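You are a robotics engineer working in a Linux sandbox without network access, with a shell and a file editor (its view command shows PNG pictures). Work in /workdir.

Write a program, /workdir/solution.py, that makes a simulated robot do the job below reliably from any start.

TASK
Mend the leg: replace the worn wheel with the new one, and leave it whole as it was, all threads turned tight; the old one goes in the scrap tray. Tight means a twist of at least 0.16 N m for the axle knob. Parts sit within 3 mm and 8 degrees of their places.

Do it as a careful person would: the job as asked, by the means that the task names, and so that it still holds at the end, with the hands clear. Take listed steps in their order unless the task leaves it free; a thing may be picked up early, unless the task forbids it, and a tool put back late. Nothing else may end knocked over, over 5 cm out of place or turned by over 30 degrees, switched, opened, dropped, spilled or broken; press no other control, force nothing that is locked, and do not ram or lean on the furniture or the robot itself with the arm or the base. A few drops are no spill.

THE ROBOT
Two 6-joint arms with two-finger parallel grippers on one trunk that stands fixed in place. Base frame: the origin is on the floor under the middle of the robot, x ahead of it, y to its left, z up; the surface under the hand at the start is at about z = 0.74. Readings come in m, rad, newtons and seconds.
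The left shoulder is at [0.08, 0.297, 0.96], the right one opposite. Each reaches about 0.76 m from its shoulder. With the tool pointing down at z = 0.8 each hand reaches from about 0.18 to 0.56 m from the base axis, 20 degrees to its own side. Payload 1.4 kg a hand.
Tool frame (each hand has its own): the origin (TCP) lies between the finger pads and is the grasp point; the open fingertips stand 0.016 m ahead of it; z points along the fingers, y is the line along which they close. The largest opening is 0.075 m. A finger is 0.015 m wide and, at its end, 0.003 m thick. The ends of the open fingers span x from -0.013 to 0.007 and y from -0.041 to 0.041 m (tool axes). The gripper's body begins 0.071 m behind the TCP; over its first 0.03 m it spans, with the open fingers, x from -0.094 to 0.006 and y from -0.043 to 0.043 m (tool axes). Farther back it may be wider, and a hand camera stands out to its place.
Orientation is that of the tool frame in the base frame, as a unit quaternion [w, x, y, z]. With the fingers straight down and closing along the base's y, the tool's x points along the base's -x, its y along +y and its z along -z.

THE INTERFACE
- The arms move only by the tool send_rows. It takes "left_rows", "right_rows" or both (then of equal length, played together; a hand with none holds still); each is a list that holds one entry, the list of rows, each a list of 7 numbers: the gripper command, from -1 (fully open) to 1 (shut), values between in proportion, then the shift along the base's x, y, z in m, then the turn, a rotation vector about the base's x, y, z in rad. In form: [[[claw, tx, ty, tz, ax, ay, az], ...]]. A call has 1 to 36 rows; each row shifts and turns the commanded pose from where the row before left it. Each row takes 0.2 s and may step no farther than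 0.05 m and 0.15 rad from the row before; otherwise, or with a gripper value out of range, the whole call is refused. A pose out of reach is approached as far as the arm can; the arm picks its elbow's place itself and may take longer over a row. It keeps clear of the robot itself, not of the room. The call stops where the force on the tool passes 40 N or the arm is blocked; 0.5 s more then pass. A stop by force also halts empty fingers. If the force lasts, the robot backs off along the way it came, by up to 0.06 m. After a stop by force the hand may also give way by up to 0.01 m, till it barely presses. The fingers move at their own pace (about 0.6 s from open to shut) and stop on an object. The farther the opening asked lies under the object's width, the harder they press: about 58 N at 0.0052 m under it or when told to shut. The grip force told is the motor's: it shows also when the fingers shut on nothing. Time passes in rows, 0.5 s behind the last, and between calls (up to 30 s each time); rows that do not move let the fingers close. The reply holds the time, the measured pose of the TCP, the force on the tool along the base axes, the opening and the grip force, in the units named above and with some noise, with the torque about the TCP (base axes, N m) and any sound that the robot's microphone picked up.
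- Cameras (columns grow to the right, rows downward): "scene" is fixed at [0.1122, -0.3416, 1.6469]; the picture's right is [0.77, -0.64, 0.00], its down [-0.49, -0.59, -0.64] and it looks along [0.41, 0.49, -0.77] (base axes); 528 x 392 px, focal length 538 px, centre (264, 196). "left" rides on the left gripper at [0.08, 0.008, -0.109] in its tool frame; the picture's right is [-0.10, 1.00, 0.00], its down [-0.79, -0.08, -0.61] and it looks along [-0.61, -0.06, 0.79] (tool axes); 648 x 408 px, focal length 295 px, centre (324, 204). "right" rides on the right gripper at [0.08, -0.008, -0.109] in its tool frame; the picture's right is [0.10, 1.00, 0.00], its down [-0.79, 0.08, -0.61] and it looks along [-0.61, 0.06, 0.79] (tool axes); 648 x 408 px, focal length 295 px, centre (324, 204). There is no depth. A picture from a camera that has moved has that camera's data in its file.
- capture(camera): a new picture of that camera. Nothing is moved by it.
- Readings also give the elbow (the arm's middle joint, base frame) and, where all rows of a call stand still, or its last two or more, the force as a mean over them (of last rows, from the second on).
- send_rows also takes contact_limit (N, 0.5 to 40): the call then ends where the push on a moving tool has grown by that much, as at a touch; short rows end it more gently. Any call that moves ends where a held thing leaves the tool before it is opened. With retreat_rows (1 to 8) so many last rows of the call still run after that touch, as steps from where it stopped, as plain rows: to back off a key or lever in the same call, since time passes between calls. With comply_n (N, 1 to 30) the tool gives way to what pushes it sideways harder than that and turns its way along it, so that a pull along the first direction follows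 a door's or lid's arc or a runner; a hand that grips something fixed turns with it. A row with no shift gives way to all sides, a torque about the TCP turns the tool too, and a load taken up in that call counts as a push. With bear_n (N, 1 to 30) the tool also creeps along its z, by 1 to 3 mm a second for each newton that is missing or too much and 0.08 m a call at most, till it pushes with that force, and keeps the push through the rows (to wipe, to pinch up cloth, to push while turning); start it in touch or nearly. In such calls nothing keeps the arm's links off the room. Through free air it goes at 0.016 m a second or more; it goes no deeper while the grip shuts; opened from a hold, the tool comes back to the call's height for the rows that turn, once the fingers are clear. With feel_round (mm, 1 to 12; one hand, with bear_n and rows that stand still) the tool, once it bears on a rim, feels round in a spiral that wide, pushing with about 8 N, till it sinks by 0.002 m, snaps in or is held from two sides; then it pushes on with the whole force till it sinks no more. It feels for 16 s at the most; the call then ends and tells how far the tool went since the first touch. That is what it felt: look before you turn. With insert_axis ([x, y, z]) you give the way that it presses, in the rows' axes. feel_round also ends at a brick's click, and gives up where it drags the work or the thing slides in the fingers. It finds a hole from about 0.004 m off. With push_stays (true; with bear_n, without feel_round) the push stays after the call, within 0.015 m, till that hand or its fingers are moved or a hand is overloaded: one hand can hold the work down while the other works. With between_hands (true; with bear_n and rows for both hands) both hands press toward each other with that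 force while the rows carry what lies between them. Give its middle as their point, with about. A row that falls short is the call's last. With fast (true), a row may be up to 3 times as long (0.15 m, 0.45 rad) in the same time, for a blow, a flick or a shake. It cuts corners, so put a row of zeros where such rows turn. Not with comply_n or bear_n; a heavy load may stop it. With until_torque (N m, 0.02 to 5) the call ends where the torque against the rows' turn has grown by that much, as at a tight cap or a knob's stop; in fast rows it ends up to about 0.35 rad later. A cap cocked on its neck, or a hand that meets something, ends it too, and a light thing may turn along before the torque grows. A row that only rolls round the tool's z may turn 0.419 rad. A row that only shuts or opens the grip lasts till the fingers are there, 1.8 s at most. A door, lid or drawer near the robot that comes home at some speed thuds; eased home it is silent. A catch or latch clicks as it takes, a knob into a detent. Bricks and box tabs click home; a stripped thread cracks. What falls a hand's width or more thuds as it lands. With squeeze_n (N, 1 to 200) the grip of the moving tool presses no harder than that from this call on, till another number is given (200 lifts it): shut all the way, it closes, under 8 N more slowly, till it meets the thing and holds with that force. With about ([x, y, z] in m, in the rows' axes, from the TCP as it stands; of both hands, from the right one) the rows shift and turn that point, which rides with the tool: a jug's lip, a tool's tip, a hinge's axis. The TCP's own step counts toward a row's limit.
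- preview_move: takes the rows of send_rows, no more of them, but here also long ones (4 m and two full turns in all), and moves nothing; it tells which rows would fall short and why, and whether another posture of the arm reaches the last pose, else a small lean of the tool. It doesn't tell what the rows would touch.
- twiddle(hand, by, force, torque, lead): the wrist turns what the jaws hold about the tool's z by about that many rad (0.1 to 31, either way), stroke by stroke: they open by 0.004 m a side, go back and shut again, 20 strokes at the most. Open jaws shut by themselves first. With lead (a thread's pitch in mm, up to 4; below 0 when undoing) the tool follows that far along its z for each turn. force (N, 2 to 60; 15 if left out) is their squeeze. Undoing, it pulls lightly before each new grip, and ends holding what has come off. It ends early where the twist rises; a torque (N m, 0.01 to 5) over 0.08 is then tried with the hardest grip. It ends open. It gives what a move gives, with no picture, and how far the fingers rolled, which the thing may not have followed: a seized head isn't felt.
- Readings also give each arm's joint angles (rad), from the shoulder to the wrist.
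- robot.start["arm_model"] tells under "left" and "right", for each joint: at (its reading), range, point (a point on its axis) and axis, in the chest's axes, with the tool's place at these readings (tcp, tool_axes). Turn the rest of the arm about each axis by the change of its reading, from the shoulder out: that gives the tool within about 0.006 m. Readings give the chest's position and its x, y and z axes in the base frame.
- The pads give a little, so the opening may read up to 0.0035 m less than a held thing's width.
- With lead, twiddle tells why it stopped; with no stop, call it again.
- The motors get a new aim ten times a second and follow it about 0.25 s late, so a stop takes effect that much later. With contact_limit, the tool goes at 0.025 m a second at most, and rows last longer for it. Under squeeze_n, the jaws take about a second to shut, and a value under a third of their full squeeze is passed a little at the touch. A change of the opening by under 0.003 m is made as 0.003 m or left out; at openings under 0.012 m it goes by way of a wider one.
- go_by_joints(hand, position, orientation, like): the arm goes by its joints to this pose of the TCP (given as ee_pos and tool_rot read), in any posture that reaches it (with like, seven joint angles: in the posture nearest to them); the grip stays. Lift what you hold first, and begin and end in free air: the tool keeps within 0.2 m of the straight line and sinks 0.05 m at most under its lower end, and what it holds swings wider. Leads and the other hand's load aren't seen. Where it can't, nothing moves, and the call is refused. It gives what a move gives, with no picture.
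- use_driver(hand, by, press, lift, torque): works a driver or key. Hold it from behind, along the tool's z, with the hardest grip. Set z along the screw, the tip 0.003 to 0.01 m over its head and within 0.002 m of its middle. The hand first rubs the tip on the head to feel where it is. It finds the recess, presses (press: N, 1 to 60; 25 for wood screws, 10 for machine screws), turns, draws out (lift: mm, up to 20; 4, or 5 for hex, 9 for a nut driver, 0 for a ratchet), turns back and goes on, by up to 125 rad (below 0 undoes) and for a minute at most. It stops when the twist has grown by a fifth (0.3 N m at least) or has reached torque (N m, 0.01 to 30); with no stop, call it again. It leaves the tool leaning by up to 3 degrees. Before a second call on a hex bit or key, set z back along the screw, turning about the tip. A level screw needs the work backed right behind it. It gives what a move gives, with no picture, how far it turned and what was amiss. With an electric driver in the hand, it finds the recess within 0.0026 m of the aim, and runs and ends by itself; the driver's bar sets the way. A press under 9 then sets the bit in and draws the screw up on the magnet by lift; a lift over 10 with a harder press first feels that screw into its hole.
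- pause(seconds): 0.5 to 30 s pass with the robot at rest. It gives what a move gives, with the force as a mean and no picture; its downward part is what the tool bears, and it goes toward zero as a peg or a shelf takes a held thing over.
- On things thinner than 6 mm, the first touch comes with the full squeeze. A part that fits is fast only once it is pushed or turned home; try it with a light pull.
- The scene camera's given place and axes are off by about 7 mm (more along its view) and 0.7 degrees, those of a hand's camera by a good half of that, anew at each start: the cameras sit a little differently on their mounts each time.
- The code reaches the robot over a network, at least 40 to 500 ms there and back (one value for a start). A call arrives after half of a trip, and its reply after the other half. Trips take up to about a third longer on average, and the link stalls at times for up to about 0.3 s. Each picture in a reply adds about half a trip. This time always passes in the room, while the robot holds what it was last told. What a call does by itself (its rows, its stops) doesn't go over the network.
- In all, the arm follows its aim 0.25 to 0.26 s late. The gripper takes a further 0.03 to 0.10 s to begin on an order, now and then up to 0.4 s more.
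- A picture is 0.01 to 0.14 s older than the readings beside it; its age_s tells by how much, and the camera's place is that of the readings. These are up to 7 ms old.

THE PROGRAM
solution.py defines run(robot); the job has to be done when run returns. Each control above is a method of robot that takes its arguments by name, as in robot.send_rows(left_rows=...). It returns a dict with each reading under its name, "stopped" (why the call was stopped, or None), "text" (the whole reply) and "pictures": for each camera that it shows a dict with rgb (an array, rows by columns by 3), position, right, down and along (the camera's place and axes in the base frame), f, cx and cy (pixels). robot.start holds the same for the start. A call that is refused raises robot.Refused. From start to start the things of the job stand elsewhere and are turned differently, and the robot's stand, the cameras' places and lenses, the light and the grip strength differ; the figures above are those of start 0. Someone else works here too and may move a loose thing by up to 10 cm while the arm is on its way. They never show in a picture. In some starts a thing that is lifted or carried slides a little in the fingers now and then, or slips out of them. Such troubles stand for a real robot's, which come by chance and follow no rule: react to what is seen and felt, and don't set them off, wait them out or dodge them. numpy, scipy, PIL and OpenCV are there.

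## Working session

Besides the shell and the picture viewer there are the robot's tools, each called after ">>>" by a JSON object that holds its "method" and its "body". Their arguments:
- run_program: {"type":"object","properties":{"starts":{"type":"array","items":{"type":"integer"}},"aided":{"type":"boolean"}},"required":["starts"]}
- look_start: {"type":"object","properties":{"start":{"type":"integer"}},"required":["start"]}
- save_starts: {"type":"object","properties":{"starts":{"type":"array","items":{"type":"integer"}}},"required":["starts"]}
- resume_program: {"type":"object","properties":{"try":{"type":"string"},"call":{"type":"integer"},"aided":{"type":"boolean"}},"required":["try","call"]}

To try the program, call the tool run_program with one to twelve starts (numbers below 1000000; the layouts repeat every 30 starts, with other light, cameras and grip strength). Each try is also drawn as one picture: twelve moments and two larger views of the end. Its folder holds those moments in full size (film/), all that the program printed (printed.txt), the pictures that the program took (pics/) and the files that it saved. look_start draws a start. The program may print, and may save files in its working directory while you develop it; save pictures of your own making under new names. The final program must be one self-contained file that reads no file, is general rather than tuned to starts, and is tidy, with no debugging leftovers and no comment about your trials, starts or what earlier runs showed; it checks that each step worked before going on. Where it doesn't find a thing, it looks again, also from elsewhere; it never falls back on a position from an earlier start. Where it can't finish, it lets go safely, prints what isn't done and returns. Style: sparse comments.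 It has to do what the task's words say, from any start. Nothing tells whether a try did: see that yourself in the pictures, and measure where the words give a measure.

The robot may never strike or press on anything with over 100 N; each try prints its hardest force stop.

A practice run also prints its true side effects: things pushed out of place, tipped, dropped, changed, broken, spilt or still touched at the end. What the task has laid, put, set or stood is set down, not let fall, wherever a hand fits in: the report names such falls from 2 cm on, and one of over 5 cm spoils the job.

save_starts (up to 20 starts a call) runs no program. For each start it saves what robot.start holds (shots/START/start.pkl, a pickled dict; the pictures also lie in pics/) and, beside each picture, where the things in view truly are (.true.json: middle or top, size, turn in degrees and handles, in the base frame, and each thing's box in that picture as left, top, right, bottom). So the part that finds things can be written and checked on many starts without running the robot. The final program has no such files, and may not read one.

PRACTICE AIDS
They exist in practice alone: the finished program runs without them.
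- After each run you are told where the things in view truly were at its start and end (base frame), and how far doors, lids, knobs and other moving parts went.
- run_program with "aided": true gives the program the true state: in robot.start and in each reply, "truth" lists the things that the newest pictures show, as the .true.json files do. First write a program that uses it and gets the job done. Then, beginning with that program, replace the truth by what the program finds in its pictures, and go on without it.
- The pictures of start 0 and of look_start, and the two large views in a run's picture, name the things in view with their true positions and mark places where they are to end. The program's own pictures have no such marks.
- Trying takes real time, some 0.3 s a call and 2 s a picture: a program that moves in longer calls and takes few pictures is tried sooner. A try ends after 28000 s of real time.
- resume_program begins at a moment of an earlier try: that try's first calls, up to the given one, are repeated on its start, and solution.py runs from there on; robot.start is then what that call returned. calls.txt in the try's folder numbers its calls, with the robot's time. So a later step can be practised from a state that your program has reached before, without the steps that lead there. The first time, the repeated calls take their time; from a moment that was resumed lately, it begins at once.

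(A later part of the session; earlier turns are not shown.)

```bash
cd /workdir; ls; wc -l p*.py dev.py; cat mk.sh; cat p5_arm.py
```

```text
__pycache__
ba.py
crop.py
dev.py
dim.pkl
dim0.py
dim1.0.pkl
dim1.5.pkl
draw.py
e1.pkl
e2.pkl
err.py
err2.py
err3.py
err4.py
fing.pkl
fing.py
fing2.py
fingO.pkl
kc.py
kin.py
kinpart.py
kt.py
mk.sh
mod0.py
mont.py
off.py
p1_geom.py
p2_shapes.py
p3_view.py
p4_world.py
p5_arm.py
p6_eyes.py
p7_job.py
pics
runs
shots
show.py
sn.py
solution.py
start0
t1.py
top.py
tr.py
v
vis0.py
vt.py
vt2.py
vt3.py
vt4.py
x1.py
xlib.py
  126 p1_geom.py
  188 p2_shapes.py
  159 p3_view.py
  162 p4_world.py
  124 p5_arm.py
  114 p6_eyes.py
  370 p7_job.py
   98 dev.py
 1341 total
#!/bin/bash
# ./mk.sh            -> final solution.py ; ./mk.sh dev [folder calls] -> with hooks
cd /workdir
cat p1_geom.py p2_shapes.py p3_view.py p4_world.py p5_arm.py p6_eyes.py p7_job.py > solution.py
if [ "$1" = dev ]; then
  if [ -n "$2" ]; then sed "s/^REPLAY = None/REPLAY = ('$2', $3)/" dev.py >> solution.py; else cat dev.py >> solution.py; fi
fi
python -m py_compile solution.py && wc -l solution.py
# ---------------------------------------------------------------- motion

class Arm:
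    """Moves one hand. Goals are true poses of the tool in the base frame.

    `aim` is the reading at which the present command should bring the arm to rest.
    """
    FRICTION = np.array([.03, .03, .03, .004, .004, .004])
    STEP = .004

    def __init__(self, robot, world, hand):
        self.robot, self.world, self.hand, self.side = robot, world, hand, SIDE[hand]
        self.take_in(robot.start)
        self.aim, self.claw, self.holds = self.reading, -1., None

    def take_in(self, reply):
        w, x, y, z = reply[self.hand + '_tool_rot']
        self.reading = pose(Rotation.from_quat([x, y, z, w]).as_matrix(), reply[self.hand + '_ee_pos'])
        self.opening, self.torque = reply[self.hand + '_width'], reply[self.hand + '_moment'][2]
        self.world.read(self.hand, self.reading)

    @property
    def at(self):
        return self.world.where(self.hand)

    def off(self, goal):
        return np.linalg.norm(gap(goal, self.at)[3:])

    def outward(self, point):
        """The azimuth from the arm's first joint to a point."""
        x, y, _ = point - self.world.chain[self.hand].points[0]
        return np.degrees(np.arctan2(y, x))

    def row(self, twist):
        return [self.claw, *map(float, np.roll(twist, 3))]

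    def send(self, rows, **options):
        """Plays the rows and tells whether they ran to their end."""
        for first in range(0, len(rows), 36):
            reply = self.robot.send_rows(**{self.hand + '_rows': [rows[first:first + 36]]}, **options)
            self.take_in(reply)
            if reply['stopped']:
                self.aim = self.reading
            if self.holds and self.opening < PARTS[self.holds].width / 2:
                raise Lost
            if reply['stopped']:
                return False
        return True

    def go(self, *goals, pace=1., **options):
        rows = []
        for goal in goals:
            aim = self.world.reading_for(self.hand, goal)
            twist, self.aim = gap(aim, self.aim), aim
            n = int(max(np.linalg.norm(twist[:3]) / .145, np.linalg.norm(twist[3:]) / .035) / pace) + 1
            rows += [self.row(twist / n)] * n
        return self.send(rows, **options)

    def trim(self, gains, spare=0.):
        """Has the next move make up for a share of what the last one missed by."""
        miss = gap(self.reading, self.aim)
        self.aim = nudged(self.aim, gains * (miss - np.clip(miss, -spare, spare)))

    def fly(self, *goals, **options):
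        """A move through free air."""
        done = self.go(*goals, **options)
        self.trim(1, self.FRICTION)
        return done

    def settle(self, goal, within):
        for _ in range(4):
            if self.off(goal) < within:
                break
            self.trim(.7)
            self.go(goal)

    def sink(self, goal, steer=False):
        """Lowers the tool toward goal in steps, and tells whether something bore it up on the way."""
        self.trim(np.eye(6)[5])
        heights = [self.at[2, 3] - goal[2, 3]]
        while heights[-1] > .001:
            level = heights[0] - len(heights) * self.STEP
            if not self.go(shift(z=level) @ goal):
                return True
            heights.append(self.at[2, 3] - goal[2, 3])
            stalled = sum(h < heights[-1] + .0017 for h in heights[:-1])
            if stalled > 1:
                self.go(shift(z=level + stalled * self.STEP - .001) @ goal)
                return True
            if steer:
                self.trim(np.array([.5, .5, .5, .6, .6, 0]))
        return False

    def aloft(self, T):
        clear = TABLE + AXLE_TIP + (.072 if self.holds and 'wheel' in self.holds else .052)
        return shift(z=max(clear - T[2, 3], 0)) @ T

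    def travel(self, goal):
        """Goes over the top of everything unless the goal is close by."""
        far = np.linalg.norm(gap(goal, self.at)[3:5]) > .025
        if far and self.aloft(self.at)[2, 3] > self.at[2, 3] + .005:
            self.fly(self.aloft(self.at))
        if far and self.aloft(goal)[2, 3] > goal[2, 3] + .005:
            self.fly(self.aloft(goal))
        if self.off(goal) > .004 or np.linalg.norm(gap(goal, self.at)[:3]) > .03:
            self.fly(goal)

    def can_reach(self, goals):
        if not self.world.reaches(self.hand, goals):
            return False
        poses = [self.aim] + [self.world.reading_for(self.hand, goal) for goal in goals]
        rows = [self.row(gap(b, a)) for a, b in zip(poses, poses[1:])]
        return 'every row is in reach' in self.robot.preview_move(**{self.hand + '_rows': [rows]})['text']

    def open(self, opening=FULL_OPENING):
        self.claw, self.holds = 1 - 2 * opening / FULL_OPENING, None
        if abs(self.opening - opening) > .002:
            self.send([self.row(np.zeros(6))] * 2)

    def shut(self, squeeze):
        self.claw = 1.
        self.send([self.row(np.zeros(6))] * 3, squeeze_n=squeeze)
```

```bash
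cd /workdir; cat p7_job.py
```

```text
# ---------------------------------------------------------------- the job

LOOKOUTS = [((.30, .25, 1.), -10, 15), ((.36, .32, 1.), 15, 10), ((.33, .16, 1.), -25, 10), ((.40, .25, 1.), 0, 0)]
SWING = 66  # how far the hand turns the knob to either side of its outward direction
TIGHT = .38  # N m as read; the knob's end stop comes before that


class Job:
    def __init__(self, robot):
        self.world = World(robot.start)
        self.arms = {hand: Arm(robot, self.world, hand) for hand in SIDE}
        self.eyes = Eyes(robot, self.world, self.arms)
        self.tilt = 0

    # ------------------------------------------------------------ places and poses

    def on_axle(self, height):
        return apply(self.world.where('leg'), (0, 0, height))

    def threaded(self, name):
        return self.world.parent[name] == 'leg'

    def height(self, name):
        return self.world.where(name, 'leg')[2, 3]

    def other(self, arm):
        return next(a for a in self.arms.values() if a is not arm)

    def plan(self, name, *places):
        """Picks the arm and the least tilt that hold a part where it is and at these places."""
        places = [self.world.where(name)[:3, 3], *places]
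        arms = sorted(self.arms.values(), key=lambda arm: -arm.side * np.mean(places, 0)[1])
        for self.tilt in range(8, 50, 2):
            for arm in arms:
                poses = []
                for x, y, z in places:
                    stroke = name == 'knob' and z > TABLE + .05
                    for swing in (-SWING, 0, SWING) if stroke else (0,):
                        poses.append(tool_pose((x, y, z + PARTS[name].low - .01), arm.outward((x, y, z)) + swing, self.tilt))
                    poses.append(tool_pose((x, y, TABLE + .19), arm.outward((x, y, z)), self.tilt))
                if self.world.reaches(arm.hand, poses):
                    return arm
        raise Failure(f'the {name} is out of reach')

    def grip_pose(self, arm, name, swing=0.):
        T = self.world.where(name)
        point = apply(T, (0, 0, PARTS[name].low + .006 * np.sin(np.radians(self.tilt))))
        azimuth = arm.outward(point) + swing
        if name == 'knob':
            azimuth += wrap(heading(T) - azimuth, 60)
        return tool_pose(point, azimuth, self.tilt)

    def carry_pose(self, arm, point, azimuth=None):
        """The tool's pose that holds its part upright, with the underside at point."""
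        grip = inv(self.world.offset[arm.holds])
        azimuth = arm.outward(point) if azimuth is None else azimuth
        return shift(*point) @ turn(azimuth - heading(grip)) @ grip

    def free_spot(self, arm):
        """A place on the table where neither the held part nor the hand comes near anything."""
        crowd = [apply(self.world.where(name), self.eyes.shapes[name].points) for name in self.eyes.known - {arm.holds}]
        crowd = np.concatenate(crowd + [self.on_axle(0) + ring(.07, 0, 24)])[:, :2]

        def room(spot):
            back = apply(turn(arm.outward(spot)), (-1, 0, 0))[:2]
            clear = min(np.linalg.norm(crowd - spot[:2] - k * back, axis=1).min() for k in (0, .05, .1))
            return min(clear, .1) - .2 * np.linalg.norm(spot[:2] - (.38, .12 * arm.side))
        spots = grid(np.arange(.28, .49, .02), np.arange(-.04, .37, .02) * arm.side, [self.on_axle(0)[2]])
        for spot in sorted(spots, key=room, reverse=True)[:80]:
            if arm.can_reach([self.carry_pose(arm, spot + (0, 0, z)) for z in (.15, -.02)]):
                return spot
        raise Failure(f'there is no room for the {arm.holds}')

    # ------------------------------------------------------------ looking

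    def withdraw(self, arm, lookout=0):
        (x, y, z), azimuth, tilt = LOOKOUTS[lookout]
        arm.travel(tool_pose((x, y * arm.side, z), azimuth * arm.side, tilt))

    def watch(self, arm):
        """Brings a hand's camera to where it sees the axle from its own side."""
        tip = self.on_axle(AXLE_TIP)
        arm.open()
        for swing, distance in ((35, .17), (20, .19), (0, .22)):
            azimuth = arm.outward(tip) - swing * arm.side
            goal = tool_pose(tip + apply(turn(azimuth), (-distance, 0, .09)), azimuth, 35)
            if self.world.reaches(arm.hand, [goal]):
                return arm.travel(goal)

    def check(self, arm, *names):
        """Takes a picture and tells whether all these things are about where they were."""
        view = self.eyes.look(arm)
        seen = [self.eyes.see(view, name) or name == arm.holds and self.eyes.see(view, name, 3) for name in names]
        return all(seen)

    def locate(self, name, *arms):
        """Looks for a thing on the table, from one lookout after another."""
        for lookout in range(len(LOOKOUTS)):
            for arm in arms:
                self.withdraw(arm, lookout)
                view = self.eyes.look(arm)
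                found = self.eyes.see(view, name) or self.eyes.spot(view, name)
                self.withdraw(arm)
                if found:
                    return
        raise Failure(f'the {name} is not to be seen')

    def survey(self):
        left, right = self.arms.values()
        for arm in (left, right):
            arm.open()
            for lookout in range(len(LOOKOUTS)):
                self.withdraw(arm, lookout)
                if self.eyes.calibrate(self.eyes.look(arm)):
                    break
            self.withdraw(arm)
        self.locate('leg', left, right)
        self.locate('leg', right, left)
        self.locate('new wheel', left, right)
        self.locate('tray', right, left)

    def refind(self, arm, name):
        """Finds a part that has left the fingers, on the axle or on the table."""
        arm.open()
        arm.fly(arm.aloft(arm.at))
        self.eyes.thread(name, THREAD_TOP if name == 'knob' else PARTS[name].seat, 0, 18)
        self.watch(arm)
        if not self.check(arm, 'leg', name):
            self.eyes.known.discard(name)
            self.locate(name, arm, self.other(arm))

    # ------------------------------------------------------------ taking

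    def approach(self, arm, name, swing=0.):
        """Brings the open fingers round a part, with a look at each stage."""
        names = ('leg', name) if self.threaded(name) else (name,)
        arm.open(PARTS[name].width + .022)
        stages = [.07, .03]
        for _ in range(12):
            def goal():
                return shift(z=stages[0] if stages else 0) @ self.grip_pose(arm, name, swing)
            if stages:
                arm.travel(goal())
            elif not arm.fly(goal(), contact_limit=9):
                stages = [.03]
                continue
            if not self.check(arm, *names):
                self.locate(names[0], arm, self.other(arm))
                stages = [.07, .03]
            elif not stages:
                return arm.settle(goal(), .0012)
            elif arm.off(goal()) < stages[0] / 4:
                stages.pop(0)
        raise Failure(f'the fingers do not get round the {name}')

    def clasp(self, arm, name, squeeze=None):
        arm.shut(squeeze or PARTS[name].squeeze)
        return abs(arm.opening - PARTS[name].width) < .004

    def grasp(self, arm, name, swing=0.):
        for _ in range(3):
            self.approach(arm, name, swing)
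            if self.clasp(arm, name):
                return
        raise Failure(f'the fingers get no hold on the {name}')

    def draw_up(self, arm):
        """Lifts the held part off the axle, never pulling hard enough to lift the leg."""
        for _ in range(5):
            if arm.go(self.carry_pose(arm, self.on_axle(AXLE_TIP + .018), heading(arm.at)), contact_limit=10):
                return
            self.check(arm, 'leg', arm.holds)
        raise Failure(f'the {arm.holds} sticks on the axle')

    def take(self, arm, name):
        threaded = self.threaded(name)
        if threaded and name == 'knob':
            self.unscrew(arm)
        else:
            self.grasp(arm, name)
        arm.holds = name
        self.eyes.hand_over(name, arm.hand)
        if threaded:
            self.draw_up(arm)
        else:
            arm.fly(shift(z=.035) @ arm.at)

    # ------------------------------------------------------------ putting

    def let_go(self, arm, name):
        arm.open(PARTS[name].width + .022)
        arm.fly(shift(z=.05) @ arm.at)

    def set_down(self, arm, support='table'):
        name = arm.holds
        floor = TRAY_FLOOR if support == 'tray' else 0
        for _ in range(4):
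            point = self.free_spot(arm) if support == 'table' else apply(self.world.where(support), (0, 0, floor))
            arm.travel(self.carry_pose(arm, point + (0, 0, .045)))
            self.check(arm, name)
            if support == 'tray':
                if not self.check(arm, support):
                    self.locate(support, arm, self.other(arm))
                    continue
                point = apply(self.world.where(support), (0, 0, floor))
                arm.travel(self.carry_pose(arm, point + (0, 0, .045)))
            arm.fly(self.carry_pose(arm, point + (0, 0, .012)), contact_limit=9)
            borne = arm.sink(self.carry_pose(arm, point - (0, 0, .012)))
            self.check(arm, name)
            T = self.world.where(name, support)
            if borne and T[2, 3] < floor + .007:
                self.eyes.lay(name, support, shift(*T[:2, 3], floor) @ turn(heading(T)))
                self.let_go(arm, name)
                if not self.check(arm, name):
                    raise Lost
                return
            arm.fly(arm.aloft(arm.at))
            self.locate('tray', self.arms['right'])
        raise Failure(f'the {name} finds no rest')

    def mount(self, arm, rest):
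        """Slides the held part down the axle to that height; the other hand's camera helps to aim."""
        name, helper = arm.holds, self.other(arm)

        def compare():
            return any([self.check(eye, 'leg', name) for eye in (arm, helper)])
        for offset in np.r_[np.zeros((2, 3)), ring(.0015, 0, 4), ring(.003, 0, 6)]:
            def over(height):
                return self.carry_pose(arm, self.on_axle(height) + offset * (height > rest))
            arm.travel(over(AXLE_TIP + .028))
            self.watch(helper)
            if not compare():
                self.locate('leg', helper)
                continue
            arm.travel(over(AXLE_TIP + .022))
            arm.sink(over(AXLE_TIP + .009), steer=True)
            compare()
            if not arm.sink(over(AXLE_TIP - .003), steer=True):
                arm.sink(over(rest - .012))
            compare()
            if self.height(name) < rest + .002:
                self.eyes.thread(name, rest, heading(self.world.where(name, 'leg')), 3)
                arm.holds = None
                return self.withdraw(helper)
            self.draw_up(arm)
        raise Failure(f'the {name} does not go on the axle')

    # ------------------------------------------------------------ the knob

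    def arc(self, start, angle, rise=0.):
        """Poses of the tool as it turns about the axle."""
        axle, n = shift(*self.on_axle(0)), int(abs(angle) / 8) + 1
        return [shift(z=rise * k / n) @ axle @ turn(angle * k / n) @ inv(axle) @ start for k in range(1, n + 1)]

    def room_to_turn(self, arm, sense):
        return SWING - sense * wrap(heading(arm.at) - arm.outward(self.on_axle(0)), 360)

    def regrip(self, arm, sense):
        """Opens, swings back round the knob and takes it by two flats again."""
        swing = -sense * (SWING - 30)
        arm.open(.048)
        if self.check(arm, 'leg', 'knob'):
            goal = self.grip_pose(arm, 'knob', swing)
            arm.fly(*self.arc(arm.at, wrap(heading(goal) - heading(arm.at), 360))[:-1], goal)
            arm.settle(goal, .002)
            if self.clasp(arm, 'knob', 55 if sense > 0 else None):
                return
        self.grasp(arm, 'knob', swing)

    def twist(self, arm, angle, push=0., **options):
        """Turns the knob and tells whether the hand went all the way."""
        before = arm.at
        done = arm.go(*self.arc(shift(z=-push) @ before, angle, PITCH * angle / 360), **options)
        self.eyes.screw(wrap(heading(arm.at) - heading(before), 360))
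        return done

    def unscrew(self, arm):
        self.grasp(arm, 'knob', 30 - SWING)
        for _ in range(40):
            self.twist(arm, self.room_to_turn(arm, 1))
            if self.height('knob') > THREAD_TOP - .0008:
                before = arm.at
                arm.go(shift(z=.012) @ before, pace=.2)
                rise = arm.at[2, 3] - before[2, 3]
                if rise > .0055:
                    return self.world.move('knob', shift(z=rise))
                arm.go(before)
            self.regrip(arm, 1)
        raise Failure('the knob does not come off')

    def nip_up(self, arm):
        """Turns on in small steps and tells whether the twist got high enough."""
        start, angle, torques = arm.at, 0, [0]
        while min(torques[-2:]) < TIGHT and self.room_to_turn(arm, -1) > 0:
            angle -= 2
            arm.go(self.arc(start, angle)[-1])
            torques.append(arm.torque)
        self.eyes.screw(wrap(heading(arm.at) - heading(start), 360))
        return min(torques[-2:]) >= TIGHT

    def screw_down(self, arm):
        for _ in range(40):
            if not self.twist(arm, -self.room_to_turn(arm, -1), .003, until_torque=.2) and self.nip_up(arm):
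                self.let_go(arm, 'knob')
                self.check(arm, 'leg', 'knob')
                if self.height('knob') > PARTS['knob'].seat + .0015:
                    raise Failure('the knob jams before it is down')
                return
            self.regrip(arm, -1)
        raise Failure('the knob does not get tight')

    # ------------------------------------------------------------ steps

    def clear_away(self, name, support='table'):
        places = [self.world.where('tray')[:3, 3]] if support == 'tray' else []
        for _ in range(5):
            arm = self.plan(name, *places)
            self.withdraw(self.other(arm))
            try:
                self.take(arm, name)
                return self.set_down(arm, support)
            except Lost:
                self.refind(arm, name)
        raise Failure(f'the {name} keeps slipping')

    def put_on(self, name):
        rest = THREAD_TOP if name == 'knob' else PARTS[name].seat
        for _ in range(5):
            arm = self.plan(name, self.on_axle(rest))
            self.withdraw(self.other(arm))
            try:
                if not self.threaded(name):
                    self.take(arm, name)
                    self.mount(arm, rest)
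                elif name == 'knob':
                    self.grasp(arm, name)
                return self.screw_down(arm) if name == 'knob' else self.let_go(arm, name)
            except Lost:
                self.refind(arm, name)
        raise Failure(f'the {name} keeps slipping')

    def finish(self):
        """Sets down whatever is held and takes the hands away."""
        for arm in self.arms.values():
            try:
                if arm.holds and self.height(arm.holds) < AXLE_TIP and np.hypot(*self.world.where(arm.holds, 'leg')[:2, 3]) < .005:
                    self.let_go(arm, arm.holds)
                elif arm.holds:
                    self.set_down(arm)
            except Failure:
                arm.sink(shift(z=-.2) @ arm.at)
            arm.open()
            self.withdraw(arm)


def run(robot):
    job = Job(robot)
    steps = [('find the parts', job.survey), ('take the knob off', job.clear_away, 'knob'),
             ('take the cover off', job.clear_away, 'cover'),
             ('put the worn wheel in the scrap tray', job.clear_away, 'worn wheel', 'tray'),
             ('put the new wheel on', job.put_on, 'new wheel'), ('put the cover back', job.put_on, 'cover'),
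             ('screw the knob tight', job.put_on, 'knob')]
    try:
        while steps:
            _, action, *arguments = steps[0]
            action(*arguments)
            steps.pop(0)
    except (Failure, robot.Refused) as trouble:
        print(f'Stopped: {trouble}. Not done: ' + ', '.join(step[0] for step in steps) + '.')
    job.finish()
```

```bash
cd /workdir; cat p6_eyes.py; cat p4_world.py
```

```text
# ---------------------------------------------------------------- seeing

class Eyes:
    """Finds the things in the hand cameras' pictures and keeps the world up to date."""

    def __init__(self, robot, world, arms):
        self.robot, self.world, self.arms = robot, world, arms
        self.shapes = {'leg': leg_shape(), 'tray': tray_shape(), 'knob': knob_shape(), 'cover': cover_shape(),
                       'worn wheel': wheel_shape(True), 'new wheel': wheel_shape(False)}
        self.known = set()
        world.place('leg', 'table', np.eye(4), np.eye(6))
        for name in ('worn wheel', 'cover', 'knob'):
            self.thread(name, PARTS[name].seat, 0, 18)

    def thread(self, name, height, yaw=0., doubt=.01):
        """Notes that a part is on the axle."""
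        self.world.place(name, 'leg', shift(z=height) @ turn(yaw), spread((.2, .2, doubt), (.15, .15, .4)))
        self.known.add(name)

    def lay(self, name, support, T):
        self.world.place(name, support, T, spread((.1, .1, 10), (3, 3, .2)))

    def hand_over(self, name, hand):
        self.world.attach(name, hand)
        self.world.loosen(name, spread(1.5, (1, 1.5, 1)))

    def screw(self, angle):
        """Notes that the knob was turned on its thread."""
        self.world.move('knob', shift(z=PITCH * angle / 360) @ turn(angle))
        self.world.loosen('knob', spread((.01, .01, 5), (.01, .01, .1)))

    def look(self, arm):
        view = View(self.robot.capture(camera=arm.hand)['pictures'][arm.hand])
        view.hand, view.camera = arm.hand, arm.hand + ' camera'
        self.world.read(arm.hand, view.place @ inv(camera_mount(arm.hand)))
        return view

    def calibrate(self, view):
        """Finds how the camera sits on the hand from the open fingers in its picture."""
        view.near = view.far = []
        fit = view.find(finger_outline(self.arms[view.hand].opening), *self.world.expect(view.camera, view.hand))
        if fit.score > .6:
            self.world.observe(view.camera, view.hand, *fit[:3])
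        return fit.score > .6

    def stage(self, view, name):
        """Tells the view what may hide a thing, and returns the thing's shape."""
        shape, whole = self.shapes[name], [name]
        if name == 'leg':
            whole += [part for part in sorted(self.known - {'knob'}) if self.world.parent[part] == 'leg']
            shape = Shape(360).add(shape, np.eye(4))
            for part in whole[1:]:
                shape.add(self.shapes[part], self.world.offset[part])
        others = {other: self.shapes[other] for other in sorted(self.known) if other not in whole
                  and (self.world.parent[other] != 'leg' or 'leg' in self.known or name == 'leg')}
        others.update({hand: gripper_shape(arm.opening) for hand, arm in self.arms.items()})
        view.near, view.far = [], []
        for other, solid in others.items():
            if view.hand in (other, self.world.parent[other]):
                view.near.append((solid, self.world.where(other, view.camera)))
            else:
                view.far.append((solid, self.world.where(other, name)))
        return shape

    def slack(self, name):
        """How far a thing may have moved unnoticed."""
        parent, yaw = self.world.parent[name], 5 if self.shapes[name].period else .01
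        if parent in ('table', 'tray'):
            return spread((.01, .01, yaw), (7, 7, .01))
        if parent == 'leg':
            return spread((.5, .5, 2 * yaw), (.2, .2, 2))
        return spread((2, 5, 2), (2.5, .7, 2.5))

    def see(self, view, name, doubt=1):
        """Fits a thing near where it is expected."""
        if not {name, self.world.parent.get(name)} <= self.known | {'table', *SIDE}:
            return False
        shape, slack = self.stage(view, name), doubt ** 2 * self.slack(name)
        T0, C0 = self.world.expect(view.camera, name)
        axes = own_axes(self.world.offset[name])
        loose = axes @ slack @ axes.T
        fit = view.find(shape, T0, 2 * C0 + loose + spread(.1, .2))
        if fit.score < .37:
            return False
        pull = fit.pull - fit.info @ loga(inv(fit.T) @ T0)

        def evidence(C):
            M = np.eye(6) + fit.info @ (C + spread(.04, .1))
            return (pull @ (C + spread(.04, .1)) @ np.linalg.solve(M, pull) - np.linalg.slogdet(M)[1]) / 2
        if evidence(C0 + loose) > evidence(C0) + 2:
            self.world.loosen(name, slack)
        self.world.observe(view.camera, name, *fit[:3])
        return True

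    def spot(self, view, name):
        """Looks for a thing all over the table."""
        period = self.shapes[name].period
        anywhere = spread((.1, .1, 18 if period == 60 else 6 if period else .01), (25, 25, .2))
        self.known.discard(name)
        self.world.place(name, 'table', np.eye(4), anywhere)
        best = NO_FIT
        for T in view.candidates(self.stage(view, name), self.world.where('table', view.camera)):
            self.world.place(name, 'table', T, anywhere)
            fit = view.find(self.stage(view, name), *self.world.expect(view.camera, name))
            best = max(best, fit, key=merit)
        if best.score < .45 or best.support < 25:
            return False
        T = self.world.where(view.camera, 'table') @ best.T
        self.world.place(name, 'table', shift(*T[:2, 3]) @ turn(heading(T)), spread((.1, .1, 90 if period else .01), (300, 300, .2)))
        self.world.observe(view.camera, name, *best[:3])
        self.known.add(name)
        return True


# ---------------------------------------------------------------- estimation

class Chain:
    """The six joints of an arm, in the base frame."""
    JOINTS = [0, 1, 3, 4, 5, 6]

    def __init__(self, start, hand):
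        model, chest = start['arm_model'][hand], np.array(start['chest position'])
        self.home, self.limits, points, axes = (np.array(model[key])[self.JOINTS] for key in ('at', 'range', 'point', 'axis'))
        self.points, self.axes = points + chest, axes / np.linalg.norm(axes, axis=1)[:, None]
        self.tool = pose(Rotation.from_matrix(np.transpose(model['tool_axes'])).as_matrix(), model['tcp'] + chest)

    def forward(self, q):
        """The tool's pose, its Jacobian in base axes, and a point on each joint."""
        R, p, points, axes = np.eye(3), np.zeros(3), [], []
        for point, axis, angle in zip(self.points, self.axes, q - self.home):
            points.append(R @ point + p)
            axes.append(R @ axis)
            R = R @ rotation(axis * angle)
            p = points[-1] - R @ point
        T, points = pose(R, p) @ self.tool, np.array(points)
        return T, np.c_[axes, np.cross(axes, T[:3, 3] - points)].T, points

    def inverse(self, goal, q):
        """Joint angles near q, limits aside, and whether they reach the goal."""
        for _ in range(25):
            T, J, _ = self.forward(q)
            error = gap(goal, T)
            if np.abs(error).max() < 1e-5:
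                return q, True
            step = J.T @ np.linalg.solve(J @ J.T + 1e-5 * np.eye(6), error)
            q = q + step * min(1, .4 / np.abs(step).max())
        return q, False

    def weight_torques(self, q):
        T, J, points = self.forward(q)
        middles = ((points[1] + points[2]) / 2, (points[2] + points[3]) / 2, points[3], points[5] + .04 * T[:3, 2])
        torques = np.zeros(6)
        for mass, middle, n in zip((1, 1, .5, 1), middles, (2, 3, 4, 6)):
            torques[:n] += mass * (np.cross(middle - points[:n], (0, 0, -9.8)) * J[:3, :n].T).sum(1)
        return torques


class World:
    """A Kalman filter over a tree of frames and the flaws of both arms' joint readings.

    A frame's error is a twist about its origin in its parent's axes. An arm's flaws are six joint
    offsets, the sag of four joints under the arm's weight, and the play of the first joint.
    """
    UNEXPLAINED = spread(.2, .7)

    def __init__(self, start):
        self.P, self.slot, self.parent, self.offset = np.zeros((0, 0)), {}, {}, {}
        self.chain, self.joints, self.flaws, self.way = {}, {}, {}, {}
        self.place('table', None, shift(z=TABLE), spread((.05, .05, .001), (.01, .01, 2)))
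        for hand, side in SIDE.items():
            chain = self.chain[hand] = Chain(start, hand)
            self.joints[hand], self.way[hand] = chain.home, 0.
            self.flaws[hand] = np.radians([0, 0, 0, 0, 0, 0, .04, .08, .08, .1, -.1])
            self.allot(hand + ' arm', np.diag(np.radians([1, 3, 3, 3, 2, 3, .1, .15, .2, .2, .03]) ** 2))
            self.place(hand, hand + ' arm', np.eye(4), self.UNEXPLAINED)
            mount = camera_mount(hand)
            self.place(hand + ' camera', hand, mount, own_axes(mount).T @ spread(.25, (2.5, 2.5, 4.6)) @ own_axes(mount))
            self.joints[hand] = chain.inverse(tool_pose((.42, .2 * side, .85), 0, 0), chain.home)[0]
            # The flaws turn the tool much more than they shift it.
            self.observe(None, hand, chain.forward(self.joints[hand])[0], np.linalg.inv(spread(20, 4)))
            self.joints[hand] = chain.home

    def allot(self, name, C):
        if name not in self.slot:
            self.slot[name] = slice(len(self.P), len(self.P) + len(C))
            self.P = block_diag(self.P, C)
        slot = self.slot[name]
        self.P[slot], self.P[:, slot] = 0, 0
        self.P[slot, slot] = C

    def place(self, name, parent, T, C):
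        self.parent[name], self.offset[name] = parent, T
        self.allot(name, C)

    def loosen(self, name, C):
        self.P[self.slot[name], self.slot[name]] += C

    def move(self, name, T):
        self.offset[name] = T @ self.offset[name]

    def attach(self, name, parent):
        T, J = self.between(parent, name)
        F = np.eye(len(self.P))
        F[self.slot[name]] = own_axes(T).T @ J
        self.parent[name], self.offset[name], self.P = parent, T, F @ self.P @ F.T

    def flaw_effects(self, hand, q):
        sag = np.diag(self.chain[hand].weight_torques(q))[:, 1:5]
        return np.c_[np.eye(6), sag, np.eye(6)[0] * self.way[hand]]

    def linearised(self, name):
        """A frame's pose in the base frame, and its own-axes twist for each unit of the state."""
        J = np.zeros((6, len(self.P)))
        if name is None:
            return np.eye(4), J
        if name.endswith(' arm'):
            hand = name.split()[0]
            effects = self.flaw_effects(hand, self.joints[hand])
            T, joints, _ = self.chain[hand].forward(self.joints[hand] + effects @ self.flaws[hand])
            J[:, self.slot[name]] = own_axes(T) @ joints @ effects
            return T, J
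        T, J = self.linearised(self.parent[name])
        J = adjoint(inv(self.offset[name])) @ J
        J[:, self.slot[name]] += own_axes(self.offset[name])
        return T @ self.offset[name], J

    def between(self, origin, name):
        (A, Ja), (B, Jb) = self.linearised(origin), self.linearised(name)
        return inv(A) @ B, Jb - adjoint(inv(B) @ A) @ Ja

    def where(self, name, origin=None):
        return self.between(origin, name)[0]

    def expect(self, origin, name):
        T, J = self.between(origin, name)
        return T, J @ self.P @ J.T

    def observe(self, origin, name, T, info, pull=0.):
        """Takes in a measurement whose log-likelihood at T @ expo(x) is pull.x - x.info.x / 2."""
        moved = np.zeros(len(self.P))
        for _ in range(3):
            now, J = self.between(origin, name)
            gain = self.P @ J.T @ np.linalg.inv(np.eye(6) + info @ (J @ self.P @ J.T + spread(.04, .1)))
            step = gain @ (pull - info @ (loga(inv(T) @ now) - J @ moved)) - moved
            moved += step
            for frame in self.offset:
                self.offset[frame] = nudged(self.offset[frame], step[self.slot[frame]])
            for hand in self.flaws:
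                self.flaws[hand] = self.flaws[hand] + step[self.slot[hand + ' arm']]
        self.P -= gain @ info @ J @ self.P
        self.P = (self.P + self.P.T) / 2

    def read(self, hand, reading):
        q = self.chain[hand].inverse(reading, self.joints[hand])[0]
        change, self.joints[hand] = q - self.joints[hand], q
        self.way[hand] = np.clip(self.way[hand] + change[0] / .004, -1, 1)
        keep, slot = np.exp(-np.linalg.norm(change) / .8), self.slot[hand]
        self.offset[hand] = expo(keep * loga(self.offset[hand]))
        self.P[slot] *= keep
        self.P[:, slot] *= keep
        self.loosen(hand, (1 - keep ** 2) * self.UNEXPLAINED + spread(.03, .1))

    def joints_for(self, hand, goal):
        """The joint readings at which the tool truly is at goal, and whether it can be."""
        q, reached = self.chain[hand].inverse(goal @ inv(self.offset[hand]), self.joints[hand])
        return q - self.flaw_effects(hand, q) @ self.flaws[hand], reached

    def reading_for(self, hand, goal):
        return self.chain[hand].forward(self.joints_for(hand, goal)[0])[0]

    def reaches(self, hand, goals, margin=5):
        low, high = self.chain[hand].limits.T + np.radians([[margin], [-margin]])
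        solutions = (self.joints_for(hand, goal) for goal in goals)
        return all(reached and (q > low).all() and (q < high).all() for q, reached in solutions)
```

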